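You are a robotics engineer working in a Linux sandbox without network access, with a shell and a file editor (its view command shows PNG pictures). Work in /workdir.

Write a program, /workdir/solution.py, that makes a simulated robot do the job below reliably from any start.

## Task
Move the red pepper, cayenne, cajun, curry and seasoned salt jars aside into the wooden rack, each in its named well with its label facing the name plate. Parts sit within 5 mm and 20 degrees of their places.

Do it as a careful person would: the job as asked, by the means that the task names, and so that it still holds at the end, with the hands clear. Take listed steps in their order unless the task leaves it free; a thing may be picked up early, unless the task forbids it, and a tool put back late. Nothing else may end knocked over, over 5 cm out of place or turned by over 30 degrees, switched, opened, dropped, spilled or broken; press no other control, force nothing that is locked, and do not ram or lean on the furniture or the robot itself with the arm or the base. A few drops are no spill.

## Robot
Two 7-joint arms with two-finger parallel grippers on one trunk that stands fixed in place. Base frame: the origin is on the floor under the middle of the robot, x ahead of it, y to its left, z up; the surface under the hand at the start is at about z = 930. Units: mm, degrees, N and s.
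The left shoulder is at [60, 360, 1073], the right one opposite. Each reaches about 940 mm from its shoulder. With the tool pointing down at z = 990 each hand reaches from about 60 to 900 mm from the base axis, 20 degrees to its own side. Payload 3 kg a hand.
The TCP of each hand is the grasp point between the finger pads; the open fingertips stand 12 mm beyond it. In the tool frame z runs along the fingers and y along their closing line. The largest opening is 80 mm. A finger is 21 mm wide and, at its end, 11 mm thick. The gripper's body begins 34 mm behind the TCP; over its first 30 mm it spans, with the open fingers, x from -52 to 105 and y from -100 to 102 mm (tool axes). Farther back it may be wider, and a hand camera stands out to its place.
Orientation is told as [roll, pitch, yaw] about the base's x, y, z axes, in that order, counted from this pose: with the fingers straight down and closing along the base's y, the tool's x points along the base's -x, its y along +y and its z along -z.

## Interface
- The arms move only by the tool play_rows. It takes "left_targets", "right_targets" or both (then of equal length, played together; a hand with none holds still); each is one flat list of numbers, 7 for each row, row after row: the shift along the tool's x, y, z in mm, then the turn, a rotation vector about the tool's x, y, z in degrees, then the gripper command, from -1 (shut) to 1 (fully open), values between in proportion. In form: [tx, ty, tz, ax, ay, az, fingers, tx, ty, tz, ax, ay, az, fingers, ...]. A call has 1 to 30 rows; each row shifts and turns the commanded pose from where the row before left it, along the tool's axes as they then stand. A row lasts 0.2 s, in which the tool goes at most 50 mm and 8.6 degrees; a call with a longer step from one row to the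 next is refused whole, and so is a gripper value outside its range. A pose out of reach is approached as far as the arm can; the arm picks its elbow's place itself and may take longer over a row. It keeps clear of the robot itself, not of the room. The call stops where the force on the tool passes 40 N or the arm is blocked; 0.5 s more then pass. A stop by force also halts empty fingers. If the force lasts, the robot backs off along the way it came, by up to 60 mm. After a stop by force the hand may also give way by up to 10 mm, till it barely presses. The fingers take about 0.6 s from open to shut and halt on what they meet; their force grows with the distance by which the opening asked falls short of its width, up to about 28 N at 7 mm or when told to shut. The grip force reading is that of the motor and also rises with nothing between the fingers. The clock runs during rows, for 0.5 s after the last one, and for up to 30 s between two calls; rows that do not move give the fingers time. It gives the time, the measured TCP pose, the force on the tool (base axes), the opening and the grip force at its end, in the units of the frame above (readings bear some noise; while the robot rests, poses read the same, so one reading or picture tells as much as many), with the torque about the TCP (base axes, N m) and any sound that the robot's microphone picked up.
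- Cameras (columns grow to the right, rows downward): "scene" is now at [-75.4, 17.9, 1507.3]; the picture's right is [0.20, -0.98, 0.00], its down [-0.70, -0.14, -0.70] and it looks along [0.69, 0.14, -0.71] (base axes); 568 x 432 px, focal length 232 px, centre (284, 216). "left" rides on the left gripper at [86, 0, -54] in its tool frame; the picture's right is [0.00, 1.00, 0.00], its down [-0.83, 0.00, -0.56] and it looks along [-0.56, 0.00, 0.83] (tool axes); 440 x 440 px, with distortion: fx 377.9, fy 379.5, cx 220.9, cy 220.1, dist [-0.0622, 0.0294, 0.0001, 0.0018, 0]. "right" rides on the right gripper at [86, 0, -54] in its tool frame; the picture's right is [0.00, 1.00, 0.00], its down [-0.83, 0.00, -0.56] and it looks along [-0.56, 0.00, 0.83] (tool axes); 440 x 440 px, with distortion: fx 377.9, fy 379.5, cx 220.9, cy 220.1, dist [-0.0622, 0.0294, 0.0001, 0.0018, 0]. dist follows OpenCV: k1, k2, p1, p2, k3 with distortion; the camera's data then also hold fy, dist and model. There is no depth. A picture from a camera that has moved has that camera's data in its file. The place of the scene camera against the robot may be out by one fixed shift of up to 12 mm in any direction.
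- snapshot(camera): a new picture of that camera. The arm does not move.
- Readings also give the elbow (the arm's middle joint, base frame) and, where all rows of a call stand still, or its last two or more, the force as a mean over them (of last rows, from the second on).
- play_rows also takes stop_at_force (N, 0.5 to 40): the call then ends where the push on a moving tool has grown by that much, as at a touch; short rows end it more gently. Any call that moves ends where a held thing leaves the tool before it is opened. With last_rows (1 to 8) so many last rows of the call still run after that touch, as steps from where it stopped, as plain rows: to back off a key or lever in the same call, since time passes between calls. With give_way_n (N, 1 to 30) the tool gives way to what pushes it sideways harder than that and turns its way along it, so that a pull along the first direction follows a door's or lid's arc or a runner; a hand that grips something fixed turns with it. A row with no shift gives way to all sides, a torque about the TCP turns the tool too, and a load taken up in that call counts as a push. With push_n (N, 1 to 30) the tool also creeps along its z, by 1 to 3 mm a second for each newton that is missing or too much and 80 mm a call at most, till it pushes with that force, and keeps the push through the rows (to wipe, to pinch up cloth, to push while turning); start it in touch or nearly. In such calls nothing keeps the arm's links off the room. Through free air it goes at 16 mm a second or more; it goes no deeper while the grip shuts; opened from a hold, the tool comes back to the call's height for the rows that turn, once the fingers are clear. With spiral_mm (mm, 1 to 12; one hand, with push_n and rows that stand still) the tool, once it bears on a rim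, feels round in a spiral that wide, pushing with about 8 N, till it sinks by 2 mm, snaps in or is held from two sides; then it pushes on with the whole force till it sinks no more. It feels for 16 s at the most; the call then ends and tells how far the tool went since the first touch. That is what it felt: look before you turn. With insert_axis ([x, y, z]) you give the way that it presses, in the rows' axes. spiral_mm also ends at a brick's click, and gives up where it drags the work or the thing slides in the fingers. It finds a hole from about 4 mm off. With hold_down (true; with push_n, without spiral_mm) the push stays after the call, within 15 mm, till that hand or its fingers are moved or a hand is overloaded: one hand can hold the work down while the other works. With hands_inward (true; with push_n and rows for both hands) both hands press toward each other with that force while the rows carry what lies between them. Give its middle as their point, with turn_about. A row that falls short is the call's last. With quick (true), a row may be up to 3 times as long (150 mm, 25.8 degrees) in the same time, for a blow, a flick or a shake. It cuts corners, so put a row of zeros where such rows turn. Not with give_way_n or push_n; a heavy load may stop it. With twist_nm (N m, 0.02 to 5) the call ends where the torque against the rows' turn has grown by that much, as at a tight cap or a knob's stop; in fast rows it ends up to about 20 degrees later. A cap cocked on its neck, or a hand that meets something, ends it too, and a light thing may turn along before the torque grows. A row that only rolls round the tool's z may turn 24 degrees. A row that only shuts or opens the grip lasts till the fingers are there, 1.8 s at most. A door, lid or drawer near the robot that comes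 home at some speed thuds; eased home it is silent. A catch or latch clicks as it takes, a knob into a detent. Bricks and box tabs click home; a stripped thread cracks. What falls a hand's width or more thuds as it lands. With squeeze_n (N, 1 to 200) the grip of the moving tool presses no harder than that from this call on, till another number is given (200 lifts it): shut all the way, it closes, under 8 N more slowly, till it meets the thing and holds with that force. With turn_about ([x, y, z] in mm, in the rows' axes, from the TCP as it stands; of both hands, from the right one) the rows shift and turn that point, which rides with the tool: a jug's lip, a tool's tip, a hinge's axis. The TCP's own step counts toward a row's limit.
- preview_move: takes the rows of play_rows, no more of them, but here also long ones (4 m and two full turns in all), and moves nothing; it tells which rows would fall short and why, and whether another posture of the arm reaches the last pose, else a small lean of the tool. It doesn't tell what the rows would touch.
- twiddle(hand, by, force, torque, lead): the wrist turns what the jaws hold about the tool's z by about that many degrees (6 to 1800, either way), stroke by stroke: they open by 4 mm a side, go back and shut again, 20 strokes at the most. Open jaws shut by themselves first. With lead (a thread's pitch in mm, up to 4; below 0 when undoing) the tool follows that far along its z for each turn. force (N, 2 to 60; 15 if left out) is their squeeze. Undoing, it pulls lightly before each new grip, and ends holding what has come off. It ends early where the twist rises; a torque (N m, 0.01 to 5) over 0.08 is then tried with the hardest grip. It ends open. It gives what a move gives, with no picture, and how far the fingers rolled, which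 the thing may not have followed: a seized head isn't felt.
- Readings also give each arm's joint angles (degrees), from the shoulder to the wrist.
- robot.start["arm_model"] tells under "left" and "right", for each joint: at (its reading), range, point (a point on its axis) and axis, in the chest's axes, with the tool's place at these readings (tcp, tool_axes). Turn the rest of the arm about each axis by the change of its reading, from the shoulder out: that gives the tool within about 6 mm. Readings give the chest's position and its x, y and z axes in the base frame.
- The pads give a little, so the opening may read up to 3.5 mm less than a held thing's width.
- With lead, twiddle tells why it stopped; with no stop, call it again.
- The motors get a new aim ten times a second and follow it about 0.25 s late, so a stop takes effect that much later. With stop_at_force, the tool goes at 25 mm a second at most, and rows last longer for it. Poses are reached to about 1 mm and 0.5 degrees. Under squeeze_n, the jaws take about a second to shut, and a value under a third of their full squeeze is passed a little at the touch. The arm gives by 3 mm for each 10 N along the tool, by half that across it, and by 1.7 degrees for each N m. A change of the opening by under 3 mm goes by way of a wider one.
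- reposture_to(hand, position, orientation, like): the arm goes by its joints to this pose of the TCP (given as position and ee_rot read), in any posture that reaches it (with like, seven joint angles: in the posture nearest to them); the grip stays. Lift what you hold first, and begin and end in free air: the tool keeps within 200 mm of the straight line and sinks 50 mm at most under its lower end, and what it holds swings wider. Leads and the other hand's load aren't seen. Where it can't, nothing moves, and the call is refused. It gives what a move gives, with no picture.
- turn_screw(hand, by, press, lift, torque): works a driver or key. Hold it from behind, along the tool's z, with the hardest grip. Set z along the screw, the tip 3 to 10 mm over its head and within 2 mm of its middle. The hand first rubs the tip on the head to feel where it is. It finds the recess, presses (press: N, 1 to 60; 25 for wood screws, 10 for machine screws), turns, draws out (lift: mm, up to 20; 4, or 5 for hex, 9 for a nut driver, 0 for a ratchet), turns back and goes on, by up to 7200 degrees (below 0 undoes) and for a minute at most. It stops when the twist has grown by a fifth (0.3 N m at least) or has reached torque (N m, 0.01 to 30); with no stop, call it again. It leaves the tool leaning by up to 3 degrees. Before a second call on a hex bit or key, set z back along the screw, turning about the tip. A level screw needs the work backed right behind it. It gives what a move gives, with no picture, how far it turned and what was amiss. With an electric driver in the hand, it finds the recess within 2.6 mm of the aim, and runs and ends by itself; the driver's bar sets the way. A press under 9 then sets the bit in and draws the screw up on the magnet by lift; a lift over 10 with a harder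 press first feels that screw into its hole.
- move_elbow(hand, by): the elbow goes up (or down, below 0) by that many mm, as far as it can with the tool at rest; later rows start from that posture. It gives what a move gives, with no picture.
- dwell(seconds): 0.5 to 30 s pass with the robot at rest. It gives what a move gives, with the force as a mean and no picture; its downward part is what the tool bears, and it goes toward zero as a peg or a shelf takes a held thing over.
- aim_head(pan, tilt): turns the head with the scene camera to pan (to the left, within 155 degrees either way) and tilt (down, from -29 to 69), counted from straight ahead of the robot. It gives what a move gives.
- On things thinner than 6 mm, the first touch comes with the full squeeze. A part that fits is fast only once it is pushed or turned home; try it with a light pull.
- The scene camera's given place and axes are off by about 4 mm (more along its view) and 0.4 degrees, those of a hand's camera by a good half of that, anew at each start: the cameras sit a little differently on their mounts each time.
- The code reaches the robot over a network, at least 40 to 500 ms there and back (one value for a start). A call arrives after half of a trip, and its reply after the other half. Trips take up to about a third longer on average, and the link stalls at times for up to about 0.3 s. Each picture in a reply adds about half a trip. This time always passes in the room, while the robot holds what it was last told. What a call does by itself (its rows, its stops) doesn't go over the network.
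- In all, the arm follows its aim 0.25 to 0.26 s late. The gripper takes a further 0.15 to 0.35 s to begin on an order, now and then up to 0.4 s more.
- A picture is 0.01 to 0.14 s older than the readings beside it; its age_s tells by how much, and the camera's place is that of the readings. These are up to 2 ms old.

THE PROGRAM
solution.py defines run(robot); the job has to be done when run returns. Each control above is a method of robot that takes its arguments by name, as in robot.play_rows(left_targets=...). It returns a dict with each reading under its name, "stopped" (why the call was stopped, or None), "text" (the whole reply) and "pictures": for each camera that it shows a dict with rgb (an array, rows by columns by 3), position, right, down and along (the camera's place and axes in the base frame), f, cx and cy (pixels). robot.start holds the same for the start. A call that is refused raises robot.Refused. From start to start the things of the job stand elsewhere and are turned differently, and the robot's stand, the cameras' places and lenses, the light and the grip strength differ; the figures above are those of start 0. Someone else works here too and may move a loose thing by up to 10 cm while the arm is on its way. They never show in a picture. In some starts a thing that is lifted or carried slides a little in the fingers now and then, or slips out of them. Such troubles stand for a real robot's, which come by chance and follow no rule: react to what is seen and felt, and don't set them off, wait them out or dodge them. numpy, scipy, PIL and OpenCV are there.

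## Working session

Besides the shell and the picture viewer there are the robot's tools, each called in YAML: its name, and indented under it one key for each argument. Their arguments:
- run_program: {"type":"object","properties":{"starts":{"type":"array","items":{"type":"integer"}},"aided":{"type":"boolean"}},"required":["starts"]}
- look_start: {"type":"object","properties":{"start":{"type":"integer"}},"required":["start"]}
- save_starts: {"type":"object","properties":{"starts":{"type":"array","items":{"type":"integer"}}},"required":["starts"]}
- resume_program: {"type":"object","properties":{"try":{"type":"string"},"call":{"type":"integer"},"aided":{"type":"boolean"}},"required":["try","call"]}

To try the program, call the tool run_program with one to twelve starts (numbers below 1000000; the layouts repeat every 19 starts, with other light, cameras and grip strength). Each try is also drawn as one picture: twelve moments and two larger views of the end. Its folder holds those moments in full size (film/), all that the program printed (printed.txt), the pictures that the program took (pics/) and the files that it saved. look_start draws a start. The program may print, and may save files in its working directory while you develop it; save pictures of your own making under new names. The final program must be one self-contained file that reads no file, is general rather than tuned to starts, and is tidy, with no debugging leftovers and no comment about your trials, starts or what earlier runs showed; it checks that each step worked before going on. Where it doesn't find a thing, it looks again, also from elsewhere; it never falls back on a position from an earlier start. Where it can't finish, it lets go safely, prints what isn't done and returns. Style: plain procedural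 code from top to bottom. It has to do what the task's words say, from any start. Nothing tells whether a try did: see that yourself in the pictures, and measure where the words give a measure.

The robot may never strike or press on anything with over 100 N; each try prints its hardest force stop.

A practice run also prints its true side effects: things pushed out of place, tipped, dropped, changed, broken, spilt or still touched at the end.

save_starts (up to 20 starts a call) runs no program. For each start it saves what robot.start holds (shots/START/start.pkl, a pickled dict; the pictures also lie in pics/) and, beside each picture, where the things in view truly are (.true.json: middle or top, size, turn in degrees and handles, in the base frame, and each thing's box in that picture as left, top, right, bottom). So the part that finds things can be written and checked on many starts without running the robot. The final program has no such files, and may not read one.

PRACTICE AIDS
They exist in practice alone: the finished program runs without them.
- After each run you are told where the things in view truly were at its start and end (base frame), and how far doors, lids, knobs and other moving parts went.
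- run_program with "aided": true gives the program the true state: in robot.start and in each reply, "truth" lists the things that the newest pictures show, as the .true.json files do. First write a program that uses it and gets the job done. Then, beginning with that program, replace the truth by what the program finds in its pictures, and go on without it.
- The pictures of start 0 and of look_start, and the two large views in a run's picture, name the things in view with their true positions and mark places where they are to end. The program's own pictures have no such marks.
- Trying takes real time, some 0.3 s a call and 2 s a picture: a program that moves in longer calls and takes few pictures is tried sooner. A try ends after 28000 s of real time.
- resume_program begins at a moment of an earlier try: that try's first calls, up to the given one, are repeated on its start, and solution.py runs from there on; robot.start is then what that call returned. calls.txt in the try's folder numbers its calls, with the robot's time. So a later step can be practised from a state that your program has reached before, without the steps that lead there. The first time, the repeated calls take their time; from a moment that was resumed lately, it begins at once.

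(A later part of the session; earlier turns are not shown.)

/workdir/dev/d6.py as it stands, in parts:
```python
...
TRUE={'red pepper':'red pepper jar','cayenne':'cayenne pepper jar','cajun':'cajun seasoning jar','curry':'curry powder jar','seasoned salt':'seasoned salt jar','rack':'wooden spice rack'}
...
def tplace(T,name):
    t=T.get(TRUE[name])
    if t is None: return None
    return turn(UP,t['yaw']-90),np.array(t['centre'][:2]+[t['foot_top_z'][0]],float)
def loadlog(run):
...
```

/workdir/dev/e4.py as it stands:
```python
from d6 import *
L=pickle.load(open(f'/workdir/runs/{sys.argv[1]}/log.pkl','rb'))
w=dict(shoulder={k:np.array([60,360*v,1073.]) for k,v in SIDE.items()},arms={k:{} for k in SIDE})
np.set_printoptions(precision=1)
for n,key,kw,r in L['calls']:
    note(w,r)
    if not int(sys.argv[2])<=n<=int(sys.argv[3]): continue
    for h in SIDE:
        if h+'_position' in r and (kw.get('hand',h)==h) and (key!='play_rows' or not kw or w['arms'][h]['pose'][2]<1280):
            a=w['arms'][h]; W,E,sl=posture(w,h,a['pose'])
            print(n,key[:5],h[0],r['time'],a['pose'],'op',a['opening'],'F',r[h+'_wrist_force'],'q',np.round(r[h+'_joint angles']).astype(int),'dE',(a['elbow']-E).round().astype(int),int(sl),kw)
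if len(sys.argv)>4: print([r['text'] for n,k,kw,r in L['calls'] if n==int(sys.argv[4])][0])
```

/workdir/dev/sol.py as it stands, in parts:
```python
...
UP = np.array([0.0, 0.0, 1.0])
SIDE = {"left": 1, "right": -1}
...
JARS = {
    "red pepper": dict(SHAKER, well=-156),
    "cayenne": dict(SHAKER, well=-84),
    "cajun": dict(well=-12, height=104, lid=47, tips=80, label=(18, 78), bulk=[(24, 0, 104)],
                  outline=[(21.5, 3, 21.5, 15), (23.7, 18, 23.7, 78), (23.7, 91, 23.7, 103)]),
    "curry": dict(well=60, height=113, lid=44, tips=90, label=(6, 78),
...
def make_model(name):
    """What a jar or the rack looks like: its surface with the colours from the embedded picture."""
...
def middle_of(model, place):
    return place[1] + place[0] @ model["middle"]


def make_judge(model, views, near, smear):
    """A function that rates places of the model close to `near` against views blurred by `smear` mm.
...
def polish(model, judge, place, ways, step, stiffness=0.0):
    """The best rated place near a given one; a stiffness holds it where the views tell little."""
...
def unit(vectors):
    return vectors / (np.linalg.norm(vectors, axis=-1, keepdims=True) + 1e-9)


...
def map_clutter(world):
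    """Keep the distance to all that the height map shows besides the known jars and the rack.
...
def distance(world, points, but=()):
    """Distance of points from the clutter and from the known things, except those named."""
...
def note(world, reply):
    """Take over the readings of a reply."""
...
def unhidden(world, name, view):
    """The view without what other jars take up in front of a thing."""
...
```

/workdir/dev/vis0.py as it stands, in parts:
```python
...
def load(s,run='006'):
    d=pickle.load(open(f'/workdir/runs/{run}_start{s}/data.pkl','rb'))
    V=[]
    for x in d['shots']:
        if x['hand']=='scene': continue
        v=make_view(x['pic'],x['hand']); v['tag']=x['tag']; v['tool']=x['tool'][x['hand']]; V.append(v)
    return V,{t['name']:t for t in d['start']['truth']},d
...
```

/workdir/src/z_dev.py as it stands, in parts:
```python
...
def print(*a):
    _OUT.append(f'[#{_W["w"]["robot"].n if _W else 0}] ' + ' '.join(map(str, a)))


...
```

View /workdir/dev/t.png

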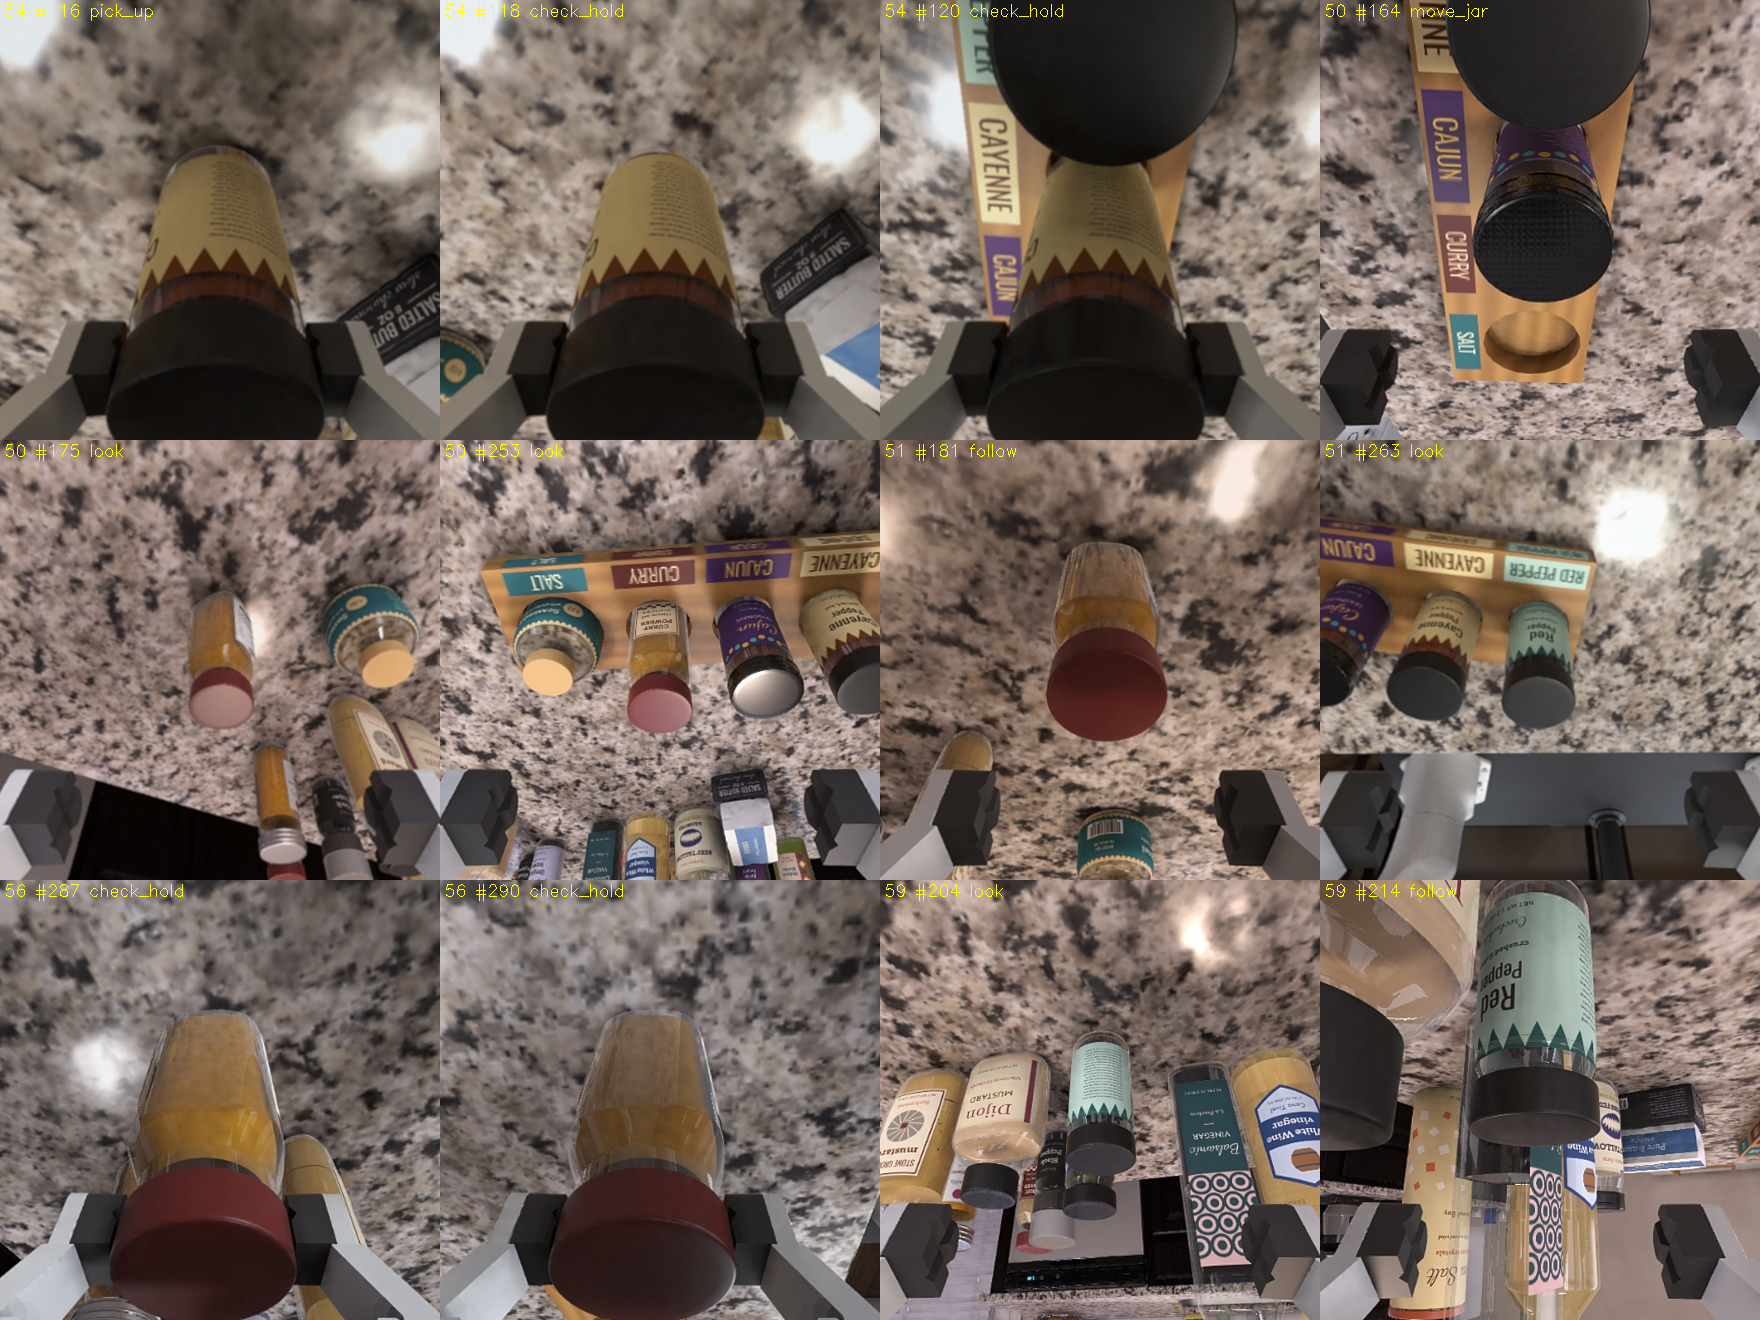

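```bash
cd /workdir/dev && export OMP_NUM_THREADS=1 OPENBLAS_NUM_THREADS=1; sed -i "s/arms={k:{} for k in SIDE})/arms={k:dict(jar=None) for k in SIDE},cameras=L['cameras'])/" e4.py; python3 e4.py 010_start59 209 216 215; cat > f8.py <<'E'
from d6 import *
cv2.setNumThreads(1)
M={n:make_model(n) for n in TRUE}
for run in sys.argv[1:]:
    V,L=loadlog(run); out={}
    for i,v in enumerate(V):
        if v['raw'] or v['n']>300: continue
        T={n:tplace(v['truth'],n) for n in TRUE}; why=v['why'][-1]
        if why not in('look','follow'): continue
        axis=v['arm']['pose'][:3] if why!='look' else v['eye']+290*v['axes'][2]
        n=min(JARS,key=lambda n:np.linalg.norm(T[n][1]+UP*(JARS[n]['height']-40)-axis))
        if n=='curry' or v['truth'][TRUE[n]]['tilt']>0 or np.linalg.norm(T[n][1]+UP*(JARS[n]['height']-40)-axis)>120: continue
        m=M[n]; t=T[n]; u=unhidden(dict(places=T),n,v); j=make_judge(m,[u],t,.7); ray=unit(middle_of(m,t)-v['eye']); d=np.linalg.norm(middle_of(m,t)-v['eye'])
        ways=np.array([[*v['axes'][0],0,0,0],[*v['axes'][1],0,0,0],[*ray*d/100,0,0,0],[0,0,0,0,0,2]])
        p=polish(m,j,t,ways,1.); p=polish(m,j,p,ways,.6)
        out.setdefault((v['hand'],'far' if d>240 else 'mid' if d>160 else 'near'),[]).append((p[1]-t[1])@ray)
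    print(run[-2:],*[f"{k[0][0]}-{k[1]} {np.median(x):.1f}±{np.std(x):.1f}({len(x)})" for k,x in sorted(out.items())],[L['cameras'][h]['errors'][2].round(1) for h in SIDE],flush=True)
E
(python3 f8.py 010_start5{0,1,2,3} 009_start4{2,3} > a.txt 2>&1 & python3 f8.py 010_start5{5,9} 009_start4{4,5,6,7} >b.txt 2>&1; wait); cat a.txt b.txt
```

```text
210 play_ l 521.0 [ 370.3  569.5 1300.2    0.    -0.1] op 79.7 F [-0.2, -0.9, -0.4] q [ -7 -32 -18 114 -10  97 -24] dE [-32  61  -5] 74 {}
210 play_ r 521.0 [ 370.1 -570.7 1300.3    0.1    0.2] op 79.8 F [-0.9, 0.1, 0.5] q [-53 -31  12 114   6  96 -41] dE [29 38 -1] 74 {}
211 play_ l 522.7 [ 370.3  569.5 1300.3    0.    -0.1] op 79.7 F [0.0, -0.4, 0.9] q [ -7 -32 -18 114 -10  97 -24] dE [-32  61  -5] 74 {}
211 play_ r 522.7 [ 370.1 -570.7 1300.3    0.1    0.2] op 63.9 F [-0.6, -0.1, 0.1] q [-53 -31  12 114   6  96 -41] dE [29 38 -1] 74 {}
212 play_ l 526.9 [ 370.2  569.5 1300.3    0.    -0.1] op 79.7 F [0.0, 1.0, 0.1] q [ -7 -32 -18 114 -10  97 -24] dE [-32  61  -5] 74 {}
212 play_ r 526.9 [ 574.4 -250.4 1301.2   29.7   18.1] op 63.9 F [0.1, -0.5, -0.4] q [-36 -20  37 106  22  75 -32] dE [-5 72 -8] 53 {}
213 play_ l 531.0 [ 370.3  569.4 1300.2    0.    -0.1] op 79.7 F [0.5, -0.3, 0.7] q [ -7 -32 -18 114 -10  97 -24] dE [-32  61  -5] 74 {}
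213 play_ r 531.0 [ 805.6   -8.7 1077.2   60.4   36.3] op 63.9 F [0.3, -0.6, -0.7] q [ -8  47  45  73 -12  41 -35] dE [ 34 -80 -23] 26 {}
215 play_ r 534.8 [ 818.3   11.2 1044.6   60.4   36.1] op 63.9 F [1.1, 0.2, 1.7] q [ -3  52  42  67 -14  40 -35] dE [ 32 -71 -18] 25 {'stop_at_force': 5}
216 play_ l 537.5 [ 370.2  569.5 1300.2    0.    -0.1] op 79.7 F [-0.2, 0.6, 0.5] q [ -7 -32 -18 114 -10  97 -24] dE [-32  61  -5] 74 {}
216 play_ r 537.5 [ 801.4  -19.9 1091.7   60.4   36.3] op 63.9 F [-0.6, 0.7, 0.7] q [-10  44  46  75 -10  42 -36] dE [ 35 -84 -22] 27 {}
time: 534.8
left_position: [370.6, 570.5, 1300.1]
left_ee_rot: [0.0, 0.1, 0.0]
left_wrist_force: [0.8, -0.6, 0.7]
left_moment: [-0.01, -0.01, 0.01]
left_opening: 79.7
left_grip_force: 0.0
left_joint angles: [-7.0, -32.3, -18.2, 114.3, -9.7, 96.7, -23.6]
left_elbow: [-44.9, 372.3, 1382.3]
right_position: [817.9, 10.3, 1045.1]
right_ee_rot: [-0.3, -36.1, 60.6]
right_wrist_force: [1.1, 0.2, 1.7]
right_moment: [-0.14, -0.01, 0.02]
right_opening: 63.9
right_grip_force: 0.1
right_joint angles: [-3.2, 52.2, 42.5, 67.1, -13.5, 40.5, -34.9]
right_elbow: [350.1, -319.9, 1221.1]
right joints allow a turn about the tool's z of: [170.0, -190.0]
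chest position: [-0.1, 0.0, 1073.1]
chest axes: [[1.0, 0.0, 0.0], [0.0, 1.0, 0.0], [0.0, 0.0, 1.0]]
head pan, tilt: [19.5, 40.9]
stopped in row 7 (right hand): the force on the tool changed by as much as was asked; the commanded pose now lies on the row's line, as far along as the tool got
50 l-far 1.8±1.8(9) l-mid 1.0±0.3(3) l-near 0.6±0.3(3) r-far 1.2±1.4(3) r-mid 1.2±0.0(1) r-near 1.4±0.0(1) [np.float64(1.2), np.float64(-1.1)]
51 l-far 2.3±2.7(10) l-mid 0.7±0.8(4) l-near 0.4±0.5(4) r-far 4.7±0.0(1) [np.float64(0.6), np.float64(0.3)]
52 l-far -0.1±1.5(8) l-mid 1.2±0.8(4) l-near 0.8±0.2(4) r-far -0.1±0.0(1) r-mid -1.3±0.0(1) r-near -0.8±0.0(1) [np.float64(5.6), np.float64(1.4)]
53 l-far 2.0±1.7(7) l-mid -0.4±0.6(3) l-near 0.1±0.2(3) r-far 1.4±1.2(4) r-mid 0.5±0.8(3) r-near -0.1±0.6(3) [np.float64(5.7), np.float64(0.6)]
42 l-far 1.7±1.0(8) l-mid 0.5±0.9(4) l-near 0.4±0.4(4) r-far 0.8±0.4(2) r-mid 0.7±0.0(1) r-near 0.3±0.0(1) [np.float64(3.3), np.float64(-4.1)]
43 l-far 2.3±1.2(6) l-mid 1.5±0.6(3) l-near -0.2±0.3(3) r-far 3.4±2.4(4) r-mid 0.9±0.1(2) r-near 0.4±0.2(2) [np.float64(-3.8), np.float64(1.4)]
55 l-far 1.5±2.2(3) l-mid 0.4±0.6(3) l-near 0.6±0.1(3) r-far 2.1±1.1(3) r-mid 1.8±0.5(2) r-near 1.1±0.0(2) [np.float64(1.4), np.float64(-1.3)]
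59 l-far 0.9±3.5(12) l-mid -0.8±0.9(4) l-near -0.9±0.7(4) r-far 1.5±1.1(11) r-mid 1.3±0.1(4) [np.float64(-0.8), np.float64(-1.1)]
44 l-far 0.9±1.5(10) l-mid 1.2±0.8(4) l-near 0.5±0.3(4) [np.float64(2.8), np.float64(-0.2)]
45 l-far 1.2±1.6(9) l-mid 0.4±0.5(4) l-near -0.0±0.6(4) r-far -0.2±1.7(4) r-mid 0.8±0.2(2) r-near 0.4±0.4(2) [np.float64(1.8), np.float64(-1.2)]
46 l-far 1.6±1.5(4) l-mid 0.9±1.5(2) l-near 0.4±0.4(4) r-far 1.4±1.0(4) r-mid 0.5±0.0(1) r-near 0.1±0.0(1) [np.float64(4.3), np.float64(1.3)]
47 l-far 1.5±2.9(9) l-mid 1.3±1.6(4) l-near 0.3±0.7(4) [np.float64(-1.0), np.float64(-0.9)]
```

```bash
cd /workdir/dev && export OMP_NUM_THREADS=1 OPENBLAS_NUM_THREADS=1; cat > f9.py <<'E'
from d6 import *
import glob
res={}; ims=[]
for d in sorted(glob.glob('/workdir/runs/009*')+glob.glob('/workdir/runs/010*')):
    L=pickle.load(open(d+'/log.pkl','rb')); v=[v for v in L['views'] if v['raw']][-1]; T=v['truth']
    W=dict(map=L['map'],places={}); map_clutter(W)
    for k,t in T.items():
        if 'size' not in t or any(k.startswith(x) for x in TRUE.values()): continue
        if not k.endswith(('cap','lid')) and (k+' cap' in T or k+' lid' in T): continue
        a=np.arange(0,6.28,.5); r=min(t['size'][:2])/2
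        P=np.c_[t['centre'][0]+r*np.cos(a),t['centre'][1]+r*np.sin(a),0*a+t['foot_top_z'][1]]
        res.setdefault(k,[]).append((d[-2:],int(round(distance(W,P).max())),int(t['centre'][0])))
    if d[-2:] in('59','54','51','44'):
        im=np.hstack([cv2.applyColorMap(np.clip((L['map'][k]-930)*1.2,0,255).astype('u1'),cv2.COLORMAP_JET)[70:190,90:] for k in('top','under_free')]+[cv2.applyColorMap(np.clip(((W['clutter']==0).sum(0)*5+5)*1.2,0,255).astype('u1'),cv2.COLORMAP_JET)[70:190,90:]])
        im=cv2.resize(im,None,fx=4,fy=4,interpolation=cv2.INTER_NEAREST)
        for k,t in T.items():
            if k.endswith(('cap','lid')):
                for o in(0,360,720): cv2.circle(im,(int((t['centre'][0]-180-450)*.8+2+o),int((t['centre'][1]+650-350)*.8+2)),int(t['size'][0]*.4),(255,255,255))
        ims.append(im)
for k,x in res.items(): print(k,[a[1] for a in x])
print([a[0] for a in res['dijon mustard bottle cap']],[a[2] for a in res['dijon mustard bottle cap']])
cv2.imwrite('t.png',np.vstack([np.hstack(ims[:2]),np.hstack(ims[2:])]))
E
python3 f9.py
```

```text
dijon mustard bottle cap [2, 3, 1, 2, 0, 2, 2, 2, 1, 2, 2, 0, 2, 2, 3, 3]
stone ground mustard bottle cap [2, 0, 1, 2, 1, 3, 0, 1, 0, 2, 2, 1, 2, 1, 1, 3]
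tallow jar lid [3, 4, 6, 4, 7, 9, 4, 2, 2, 6, 8, 5, 7, 9, 4, 7]
avocado oil bottle cap [1, 7, 1, 2, 3, 5, 3, 5, 6, 8, -1, 4, 5, 5, 2, 10]
oregano jar lid [1, 1, -1, -1, 0, 3, 0, 4, 1, 0, 3, 2]
balsamic vinegar bottle cap [8, 7, 3, 1, 3, 2, 5, 12, 6, 3, 3, 5, 5, 6, 24, 2]
white wine vinegar bottle cap [0, 2, 0, 1, -1, 2, 2, 3, 2, 0, 0, 2, 3, 3, 3, 1]
olive oil bottle cap [0, 24, 4, -1, 4, 1, 0, 4, 6, -1, 0, -2, 6]
turmeric jar lid [3, 0, 1, 1, 3, 1, -1, 2, 2, -2, 0, -2, 2, -2]
pepper grinder cap [1, 4, 1, 1, 1, 5, 2]
butter block [-2, -3]
['42', '43', '44', '45', '46', '47', '48', '49', '50', '51', '52', '53', '54', '55', '56', '59'] [728, 728, 778, 778, 828, 828, 778, 728, 728, 828, 878, 778, 878, 778, 728, 828]
```

View /workdir/dev/t.png

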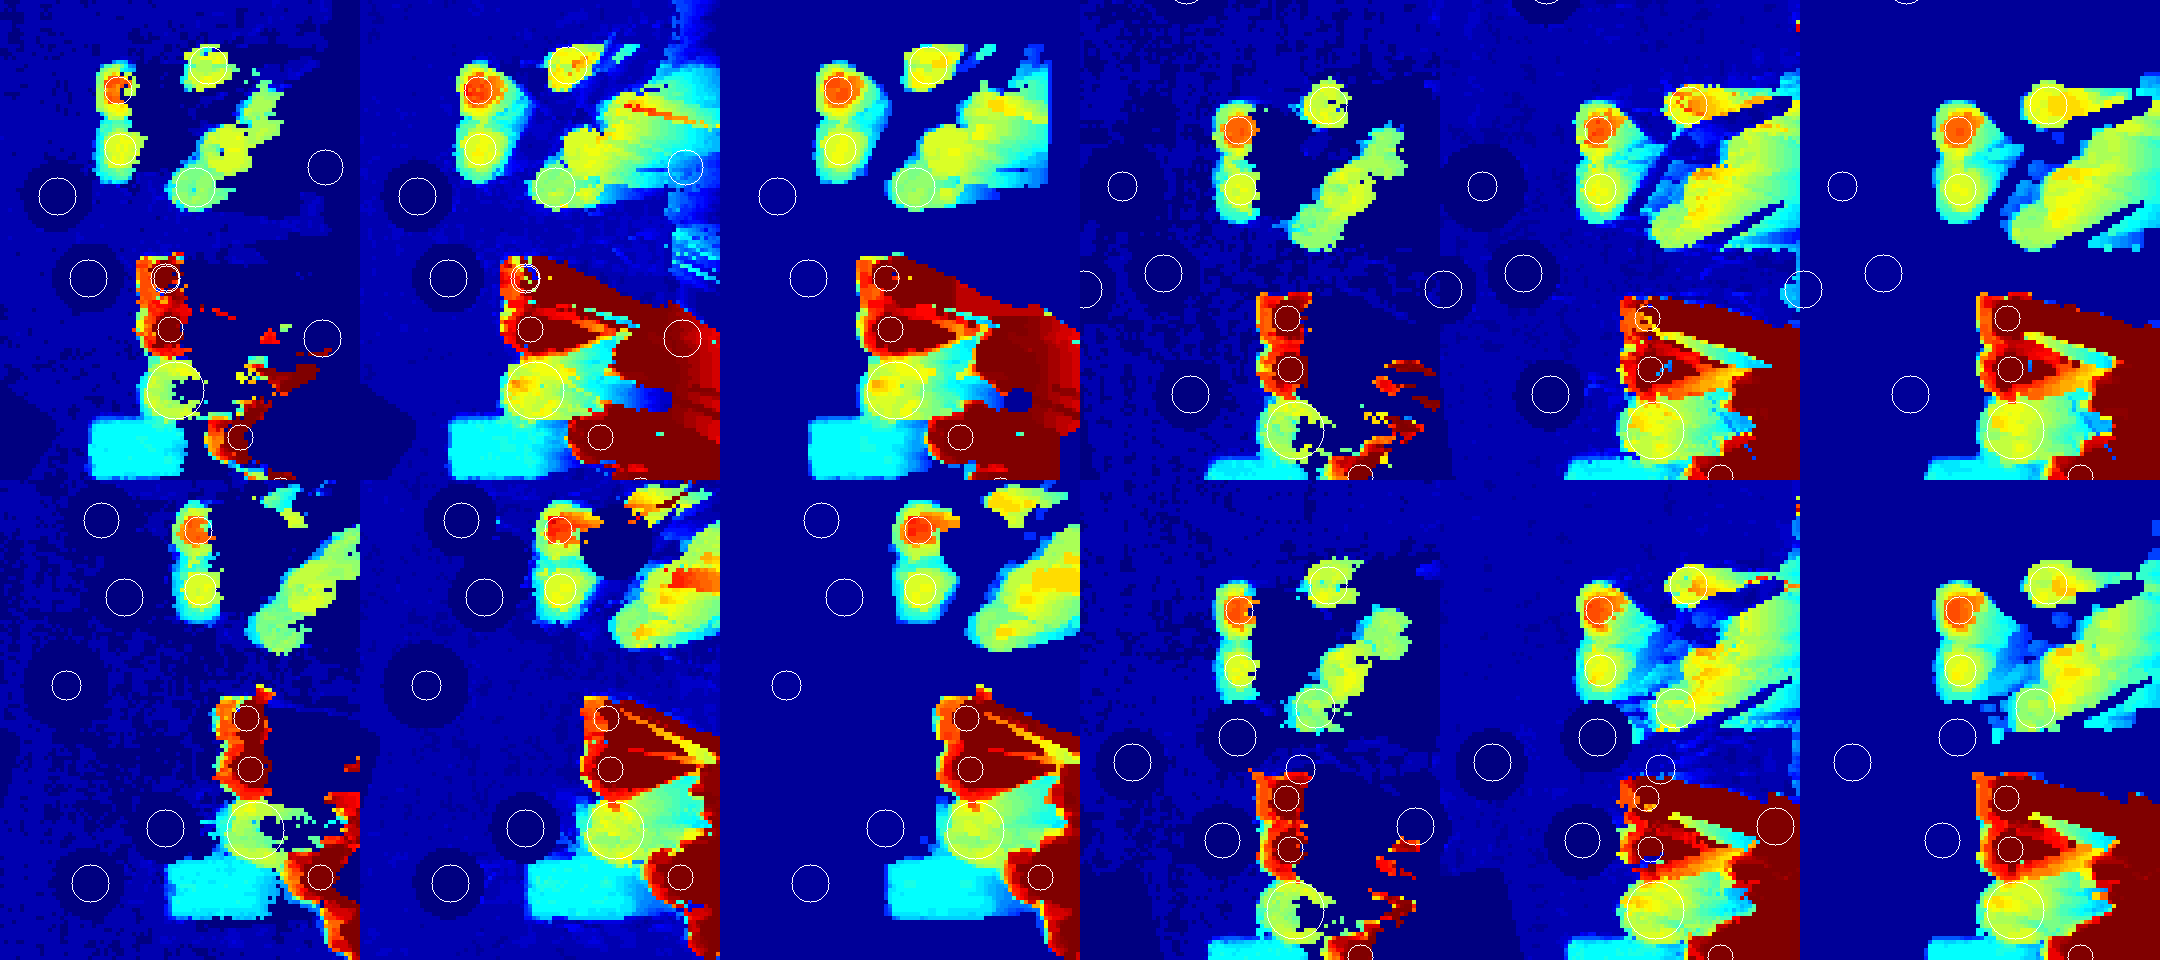

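View /workdir/dev/hand.png

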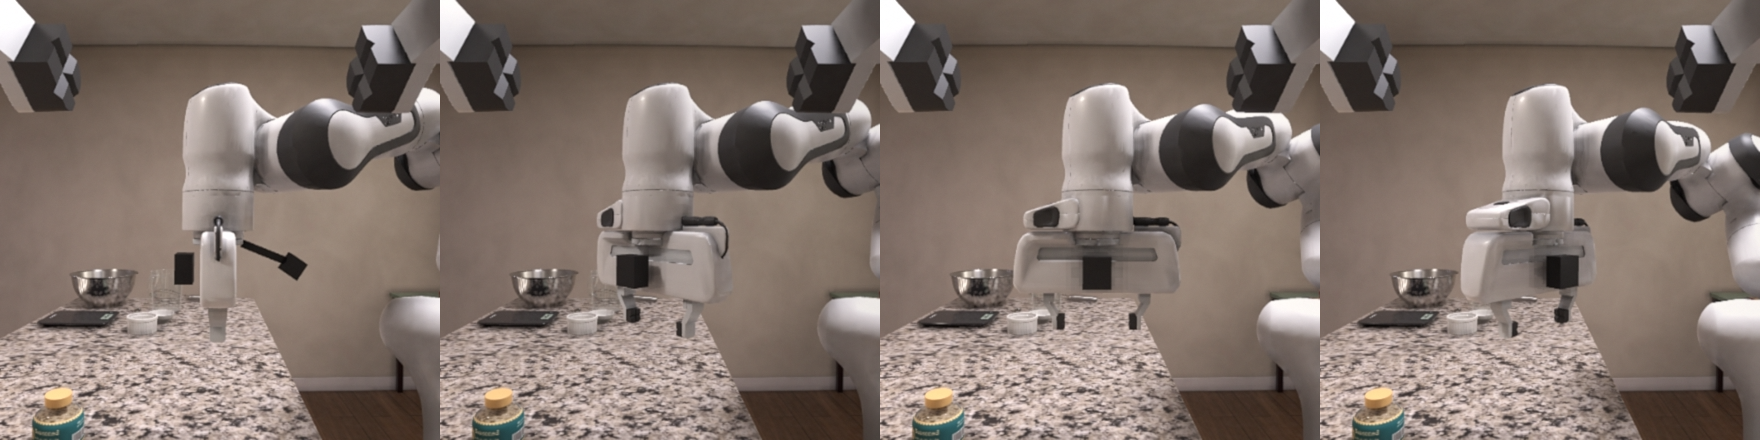

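```bash
cd /workdir/dev && export OMP_NUM_THREADS=1 OPENBLAS_NUM_THREADS=1; ls ../runs/010_start59/film; python3 - <<'E'
from d6 import *
L=pickle.load(open('/workdir/runs/010_start59/log.pkl','rb'))
w=dict(shoulder={k:np.array([60,360*v,1073.]) for k,v in SIDE.items()},arms={k:dict(jar=None) for k in SIDE},cameras=L['cameras'])
a=np.arange(0,6.28,.4); P=np.c_[828+20*np.cos(a),-65+20*np.sin(a),0*a+1055]
for n,key,kw,r in L['calls']:
    note(w,r)
    if kw.get('stop_at_force') and 'stopped in' in r['text'] and n>205:
        A=w['arms']['right']; print(n,A['pose'],r['right_wrist_force'],r['right_moment'])
        if n==215: print((P-A['pose'][:3])@A['axes'])
E
```

```text
00_0s.png
01_56s.png
02_111s.png
03_185s.png
04_295s.png
05_470s.png
06_731s.png
07_959s.png
08_1222s.png
09_1432s.png
10_1778s.png
11_2133s.png
215 [ 818.31   11.23 1044.56   60.42   36.1 ] [1.1, 0.2, 1.7] [-0.14, -0.01, 0.02]
[[ 35.73 -63.49 -38.65]
 [ 30.87 -58.27 -35.13]
 [ 28.04 -51.13 -33.1 ]
 [ 27.67 -43.19 -32.87]
 [ 29.82 -35.72 -34.48]
 [ 34.16 -29.88 -37.68]
 [ 40.   -26.6  -41.96]
 [ 46.42 -26.4  -46.64]
 [ 52.4  -29.31 -50.99]
 [ 57.01 -34.86 -54.31]
 [ 59.5  -42.19 -56.09]
 [ 59.5  -50.14 -56.05]
 [ 56.99 -57.45 -54.18]
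 [ 52.38 -62.96 -50.79]
 [ 46.4  -65.81 -46.41]
 [ 39.98 -65.55 -41.74]]
237 [ 820.01   10.03 1044.56   60.1    36.  ] [0.4, -0.6, 1.4] [-0.12, -0.04, 0.02]
259 [ 818.91   10.63 1044.26   59.87   35.8 ] [-1.1, 0.1, 1.4] [-0.03, -0.03, 0.0]
282 [ 819.21   10.73 1044.66   59.46   35.9 ] [-0.8, -0.5, 0.8] [-0.07, -0.04, 0.0]
304 [ 818.91   12.53 1044.36   60.23   35.7 ] [-0.3, 1.1, 1.3] [-0.13, -0.01, -0.02]
326 [ 819.21   10.33 1044.36   59.62   35.9 ] [-0.2, 0.8, 2.3] [-0.13, -0.04, -0.03]
375 [ 818.51   11.13 1045.06   60.34   36.2 ] [0.3, 0.0, 1.0] [-0.03, 0.0, -0.02]
397 [ 818.81   11.03 1044.56   60.     35.9 ] [-0.1, 0.0, 0.5] [-0.09, -0.01, -0.03]
419 [ 820.41   10.03 1044.36   59.98   35.8 ] [0.3, -1.1, 1.8] [-0.1, 0.01, -0.01]
441 [ 819.41   10.13 1044.66   59.52   35.8 ] [0.3, 1.7, 0.9] [-0.07, 0.01, 0.05]
463 [ 819.71   10.53 1044.26   59.81   35.9 ] [0.5, -0.3, 1.6] [-0.03, -0.01, -0.02]
485 [ 818.61   11.03 1044.16   59.91   35.7 ] [0.9, -1.0, 2.9] [-0.08, 0.01, 0.02]
532 [ 820.41   10.03 1044.26   59.92   35.8 ] [-0.8, -1.0, 0.8] [-0.08, -0.04, -0.05]
554 [ 818.61   10.43 1044.46   59.88   36.1 ] [-0.6, -0.7, 1.8] [-0.08, 0.0, -0.01]
576 [ 820.31   10.53 1044.56   59.88   36.  ] [0.2, -0.6, 1.9] [-0.07, -0.01, -0.04]
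598 [ 819.31   10.83 1044.46   60.     35.7 ] [-1.4, 0.5, 2.1] [-0.15, -0.01, -0.04]
620 [ 819.51    9.33 1044.56   59.86   36.  ] [0.2, -0.3, 2.8] [-0.11, -0.03, 0.0]
642 [ 819.41    9.73 1044.86   60.02   36.  ] [0.9, 0.1, 1.5] [-0.05, -0.05, 0.03]
```

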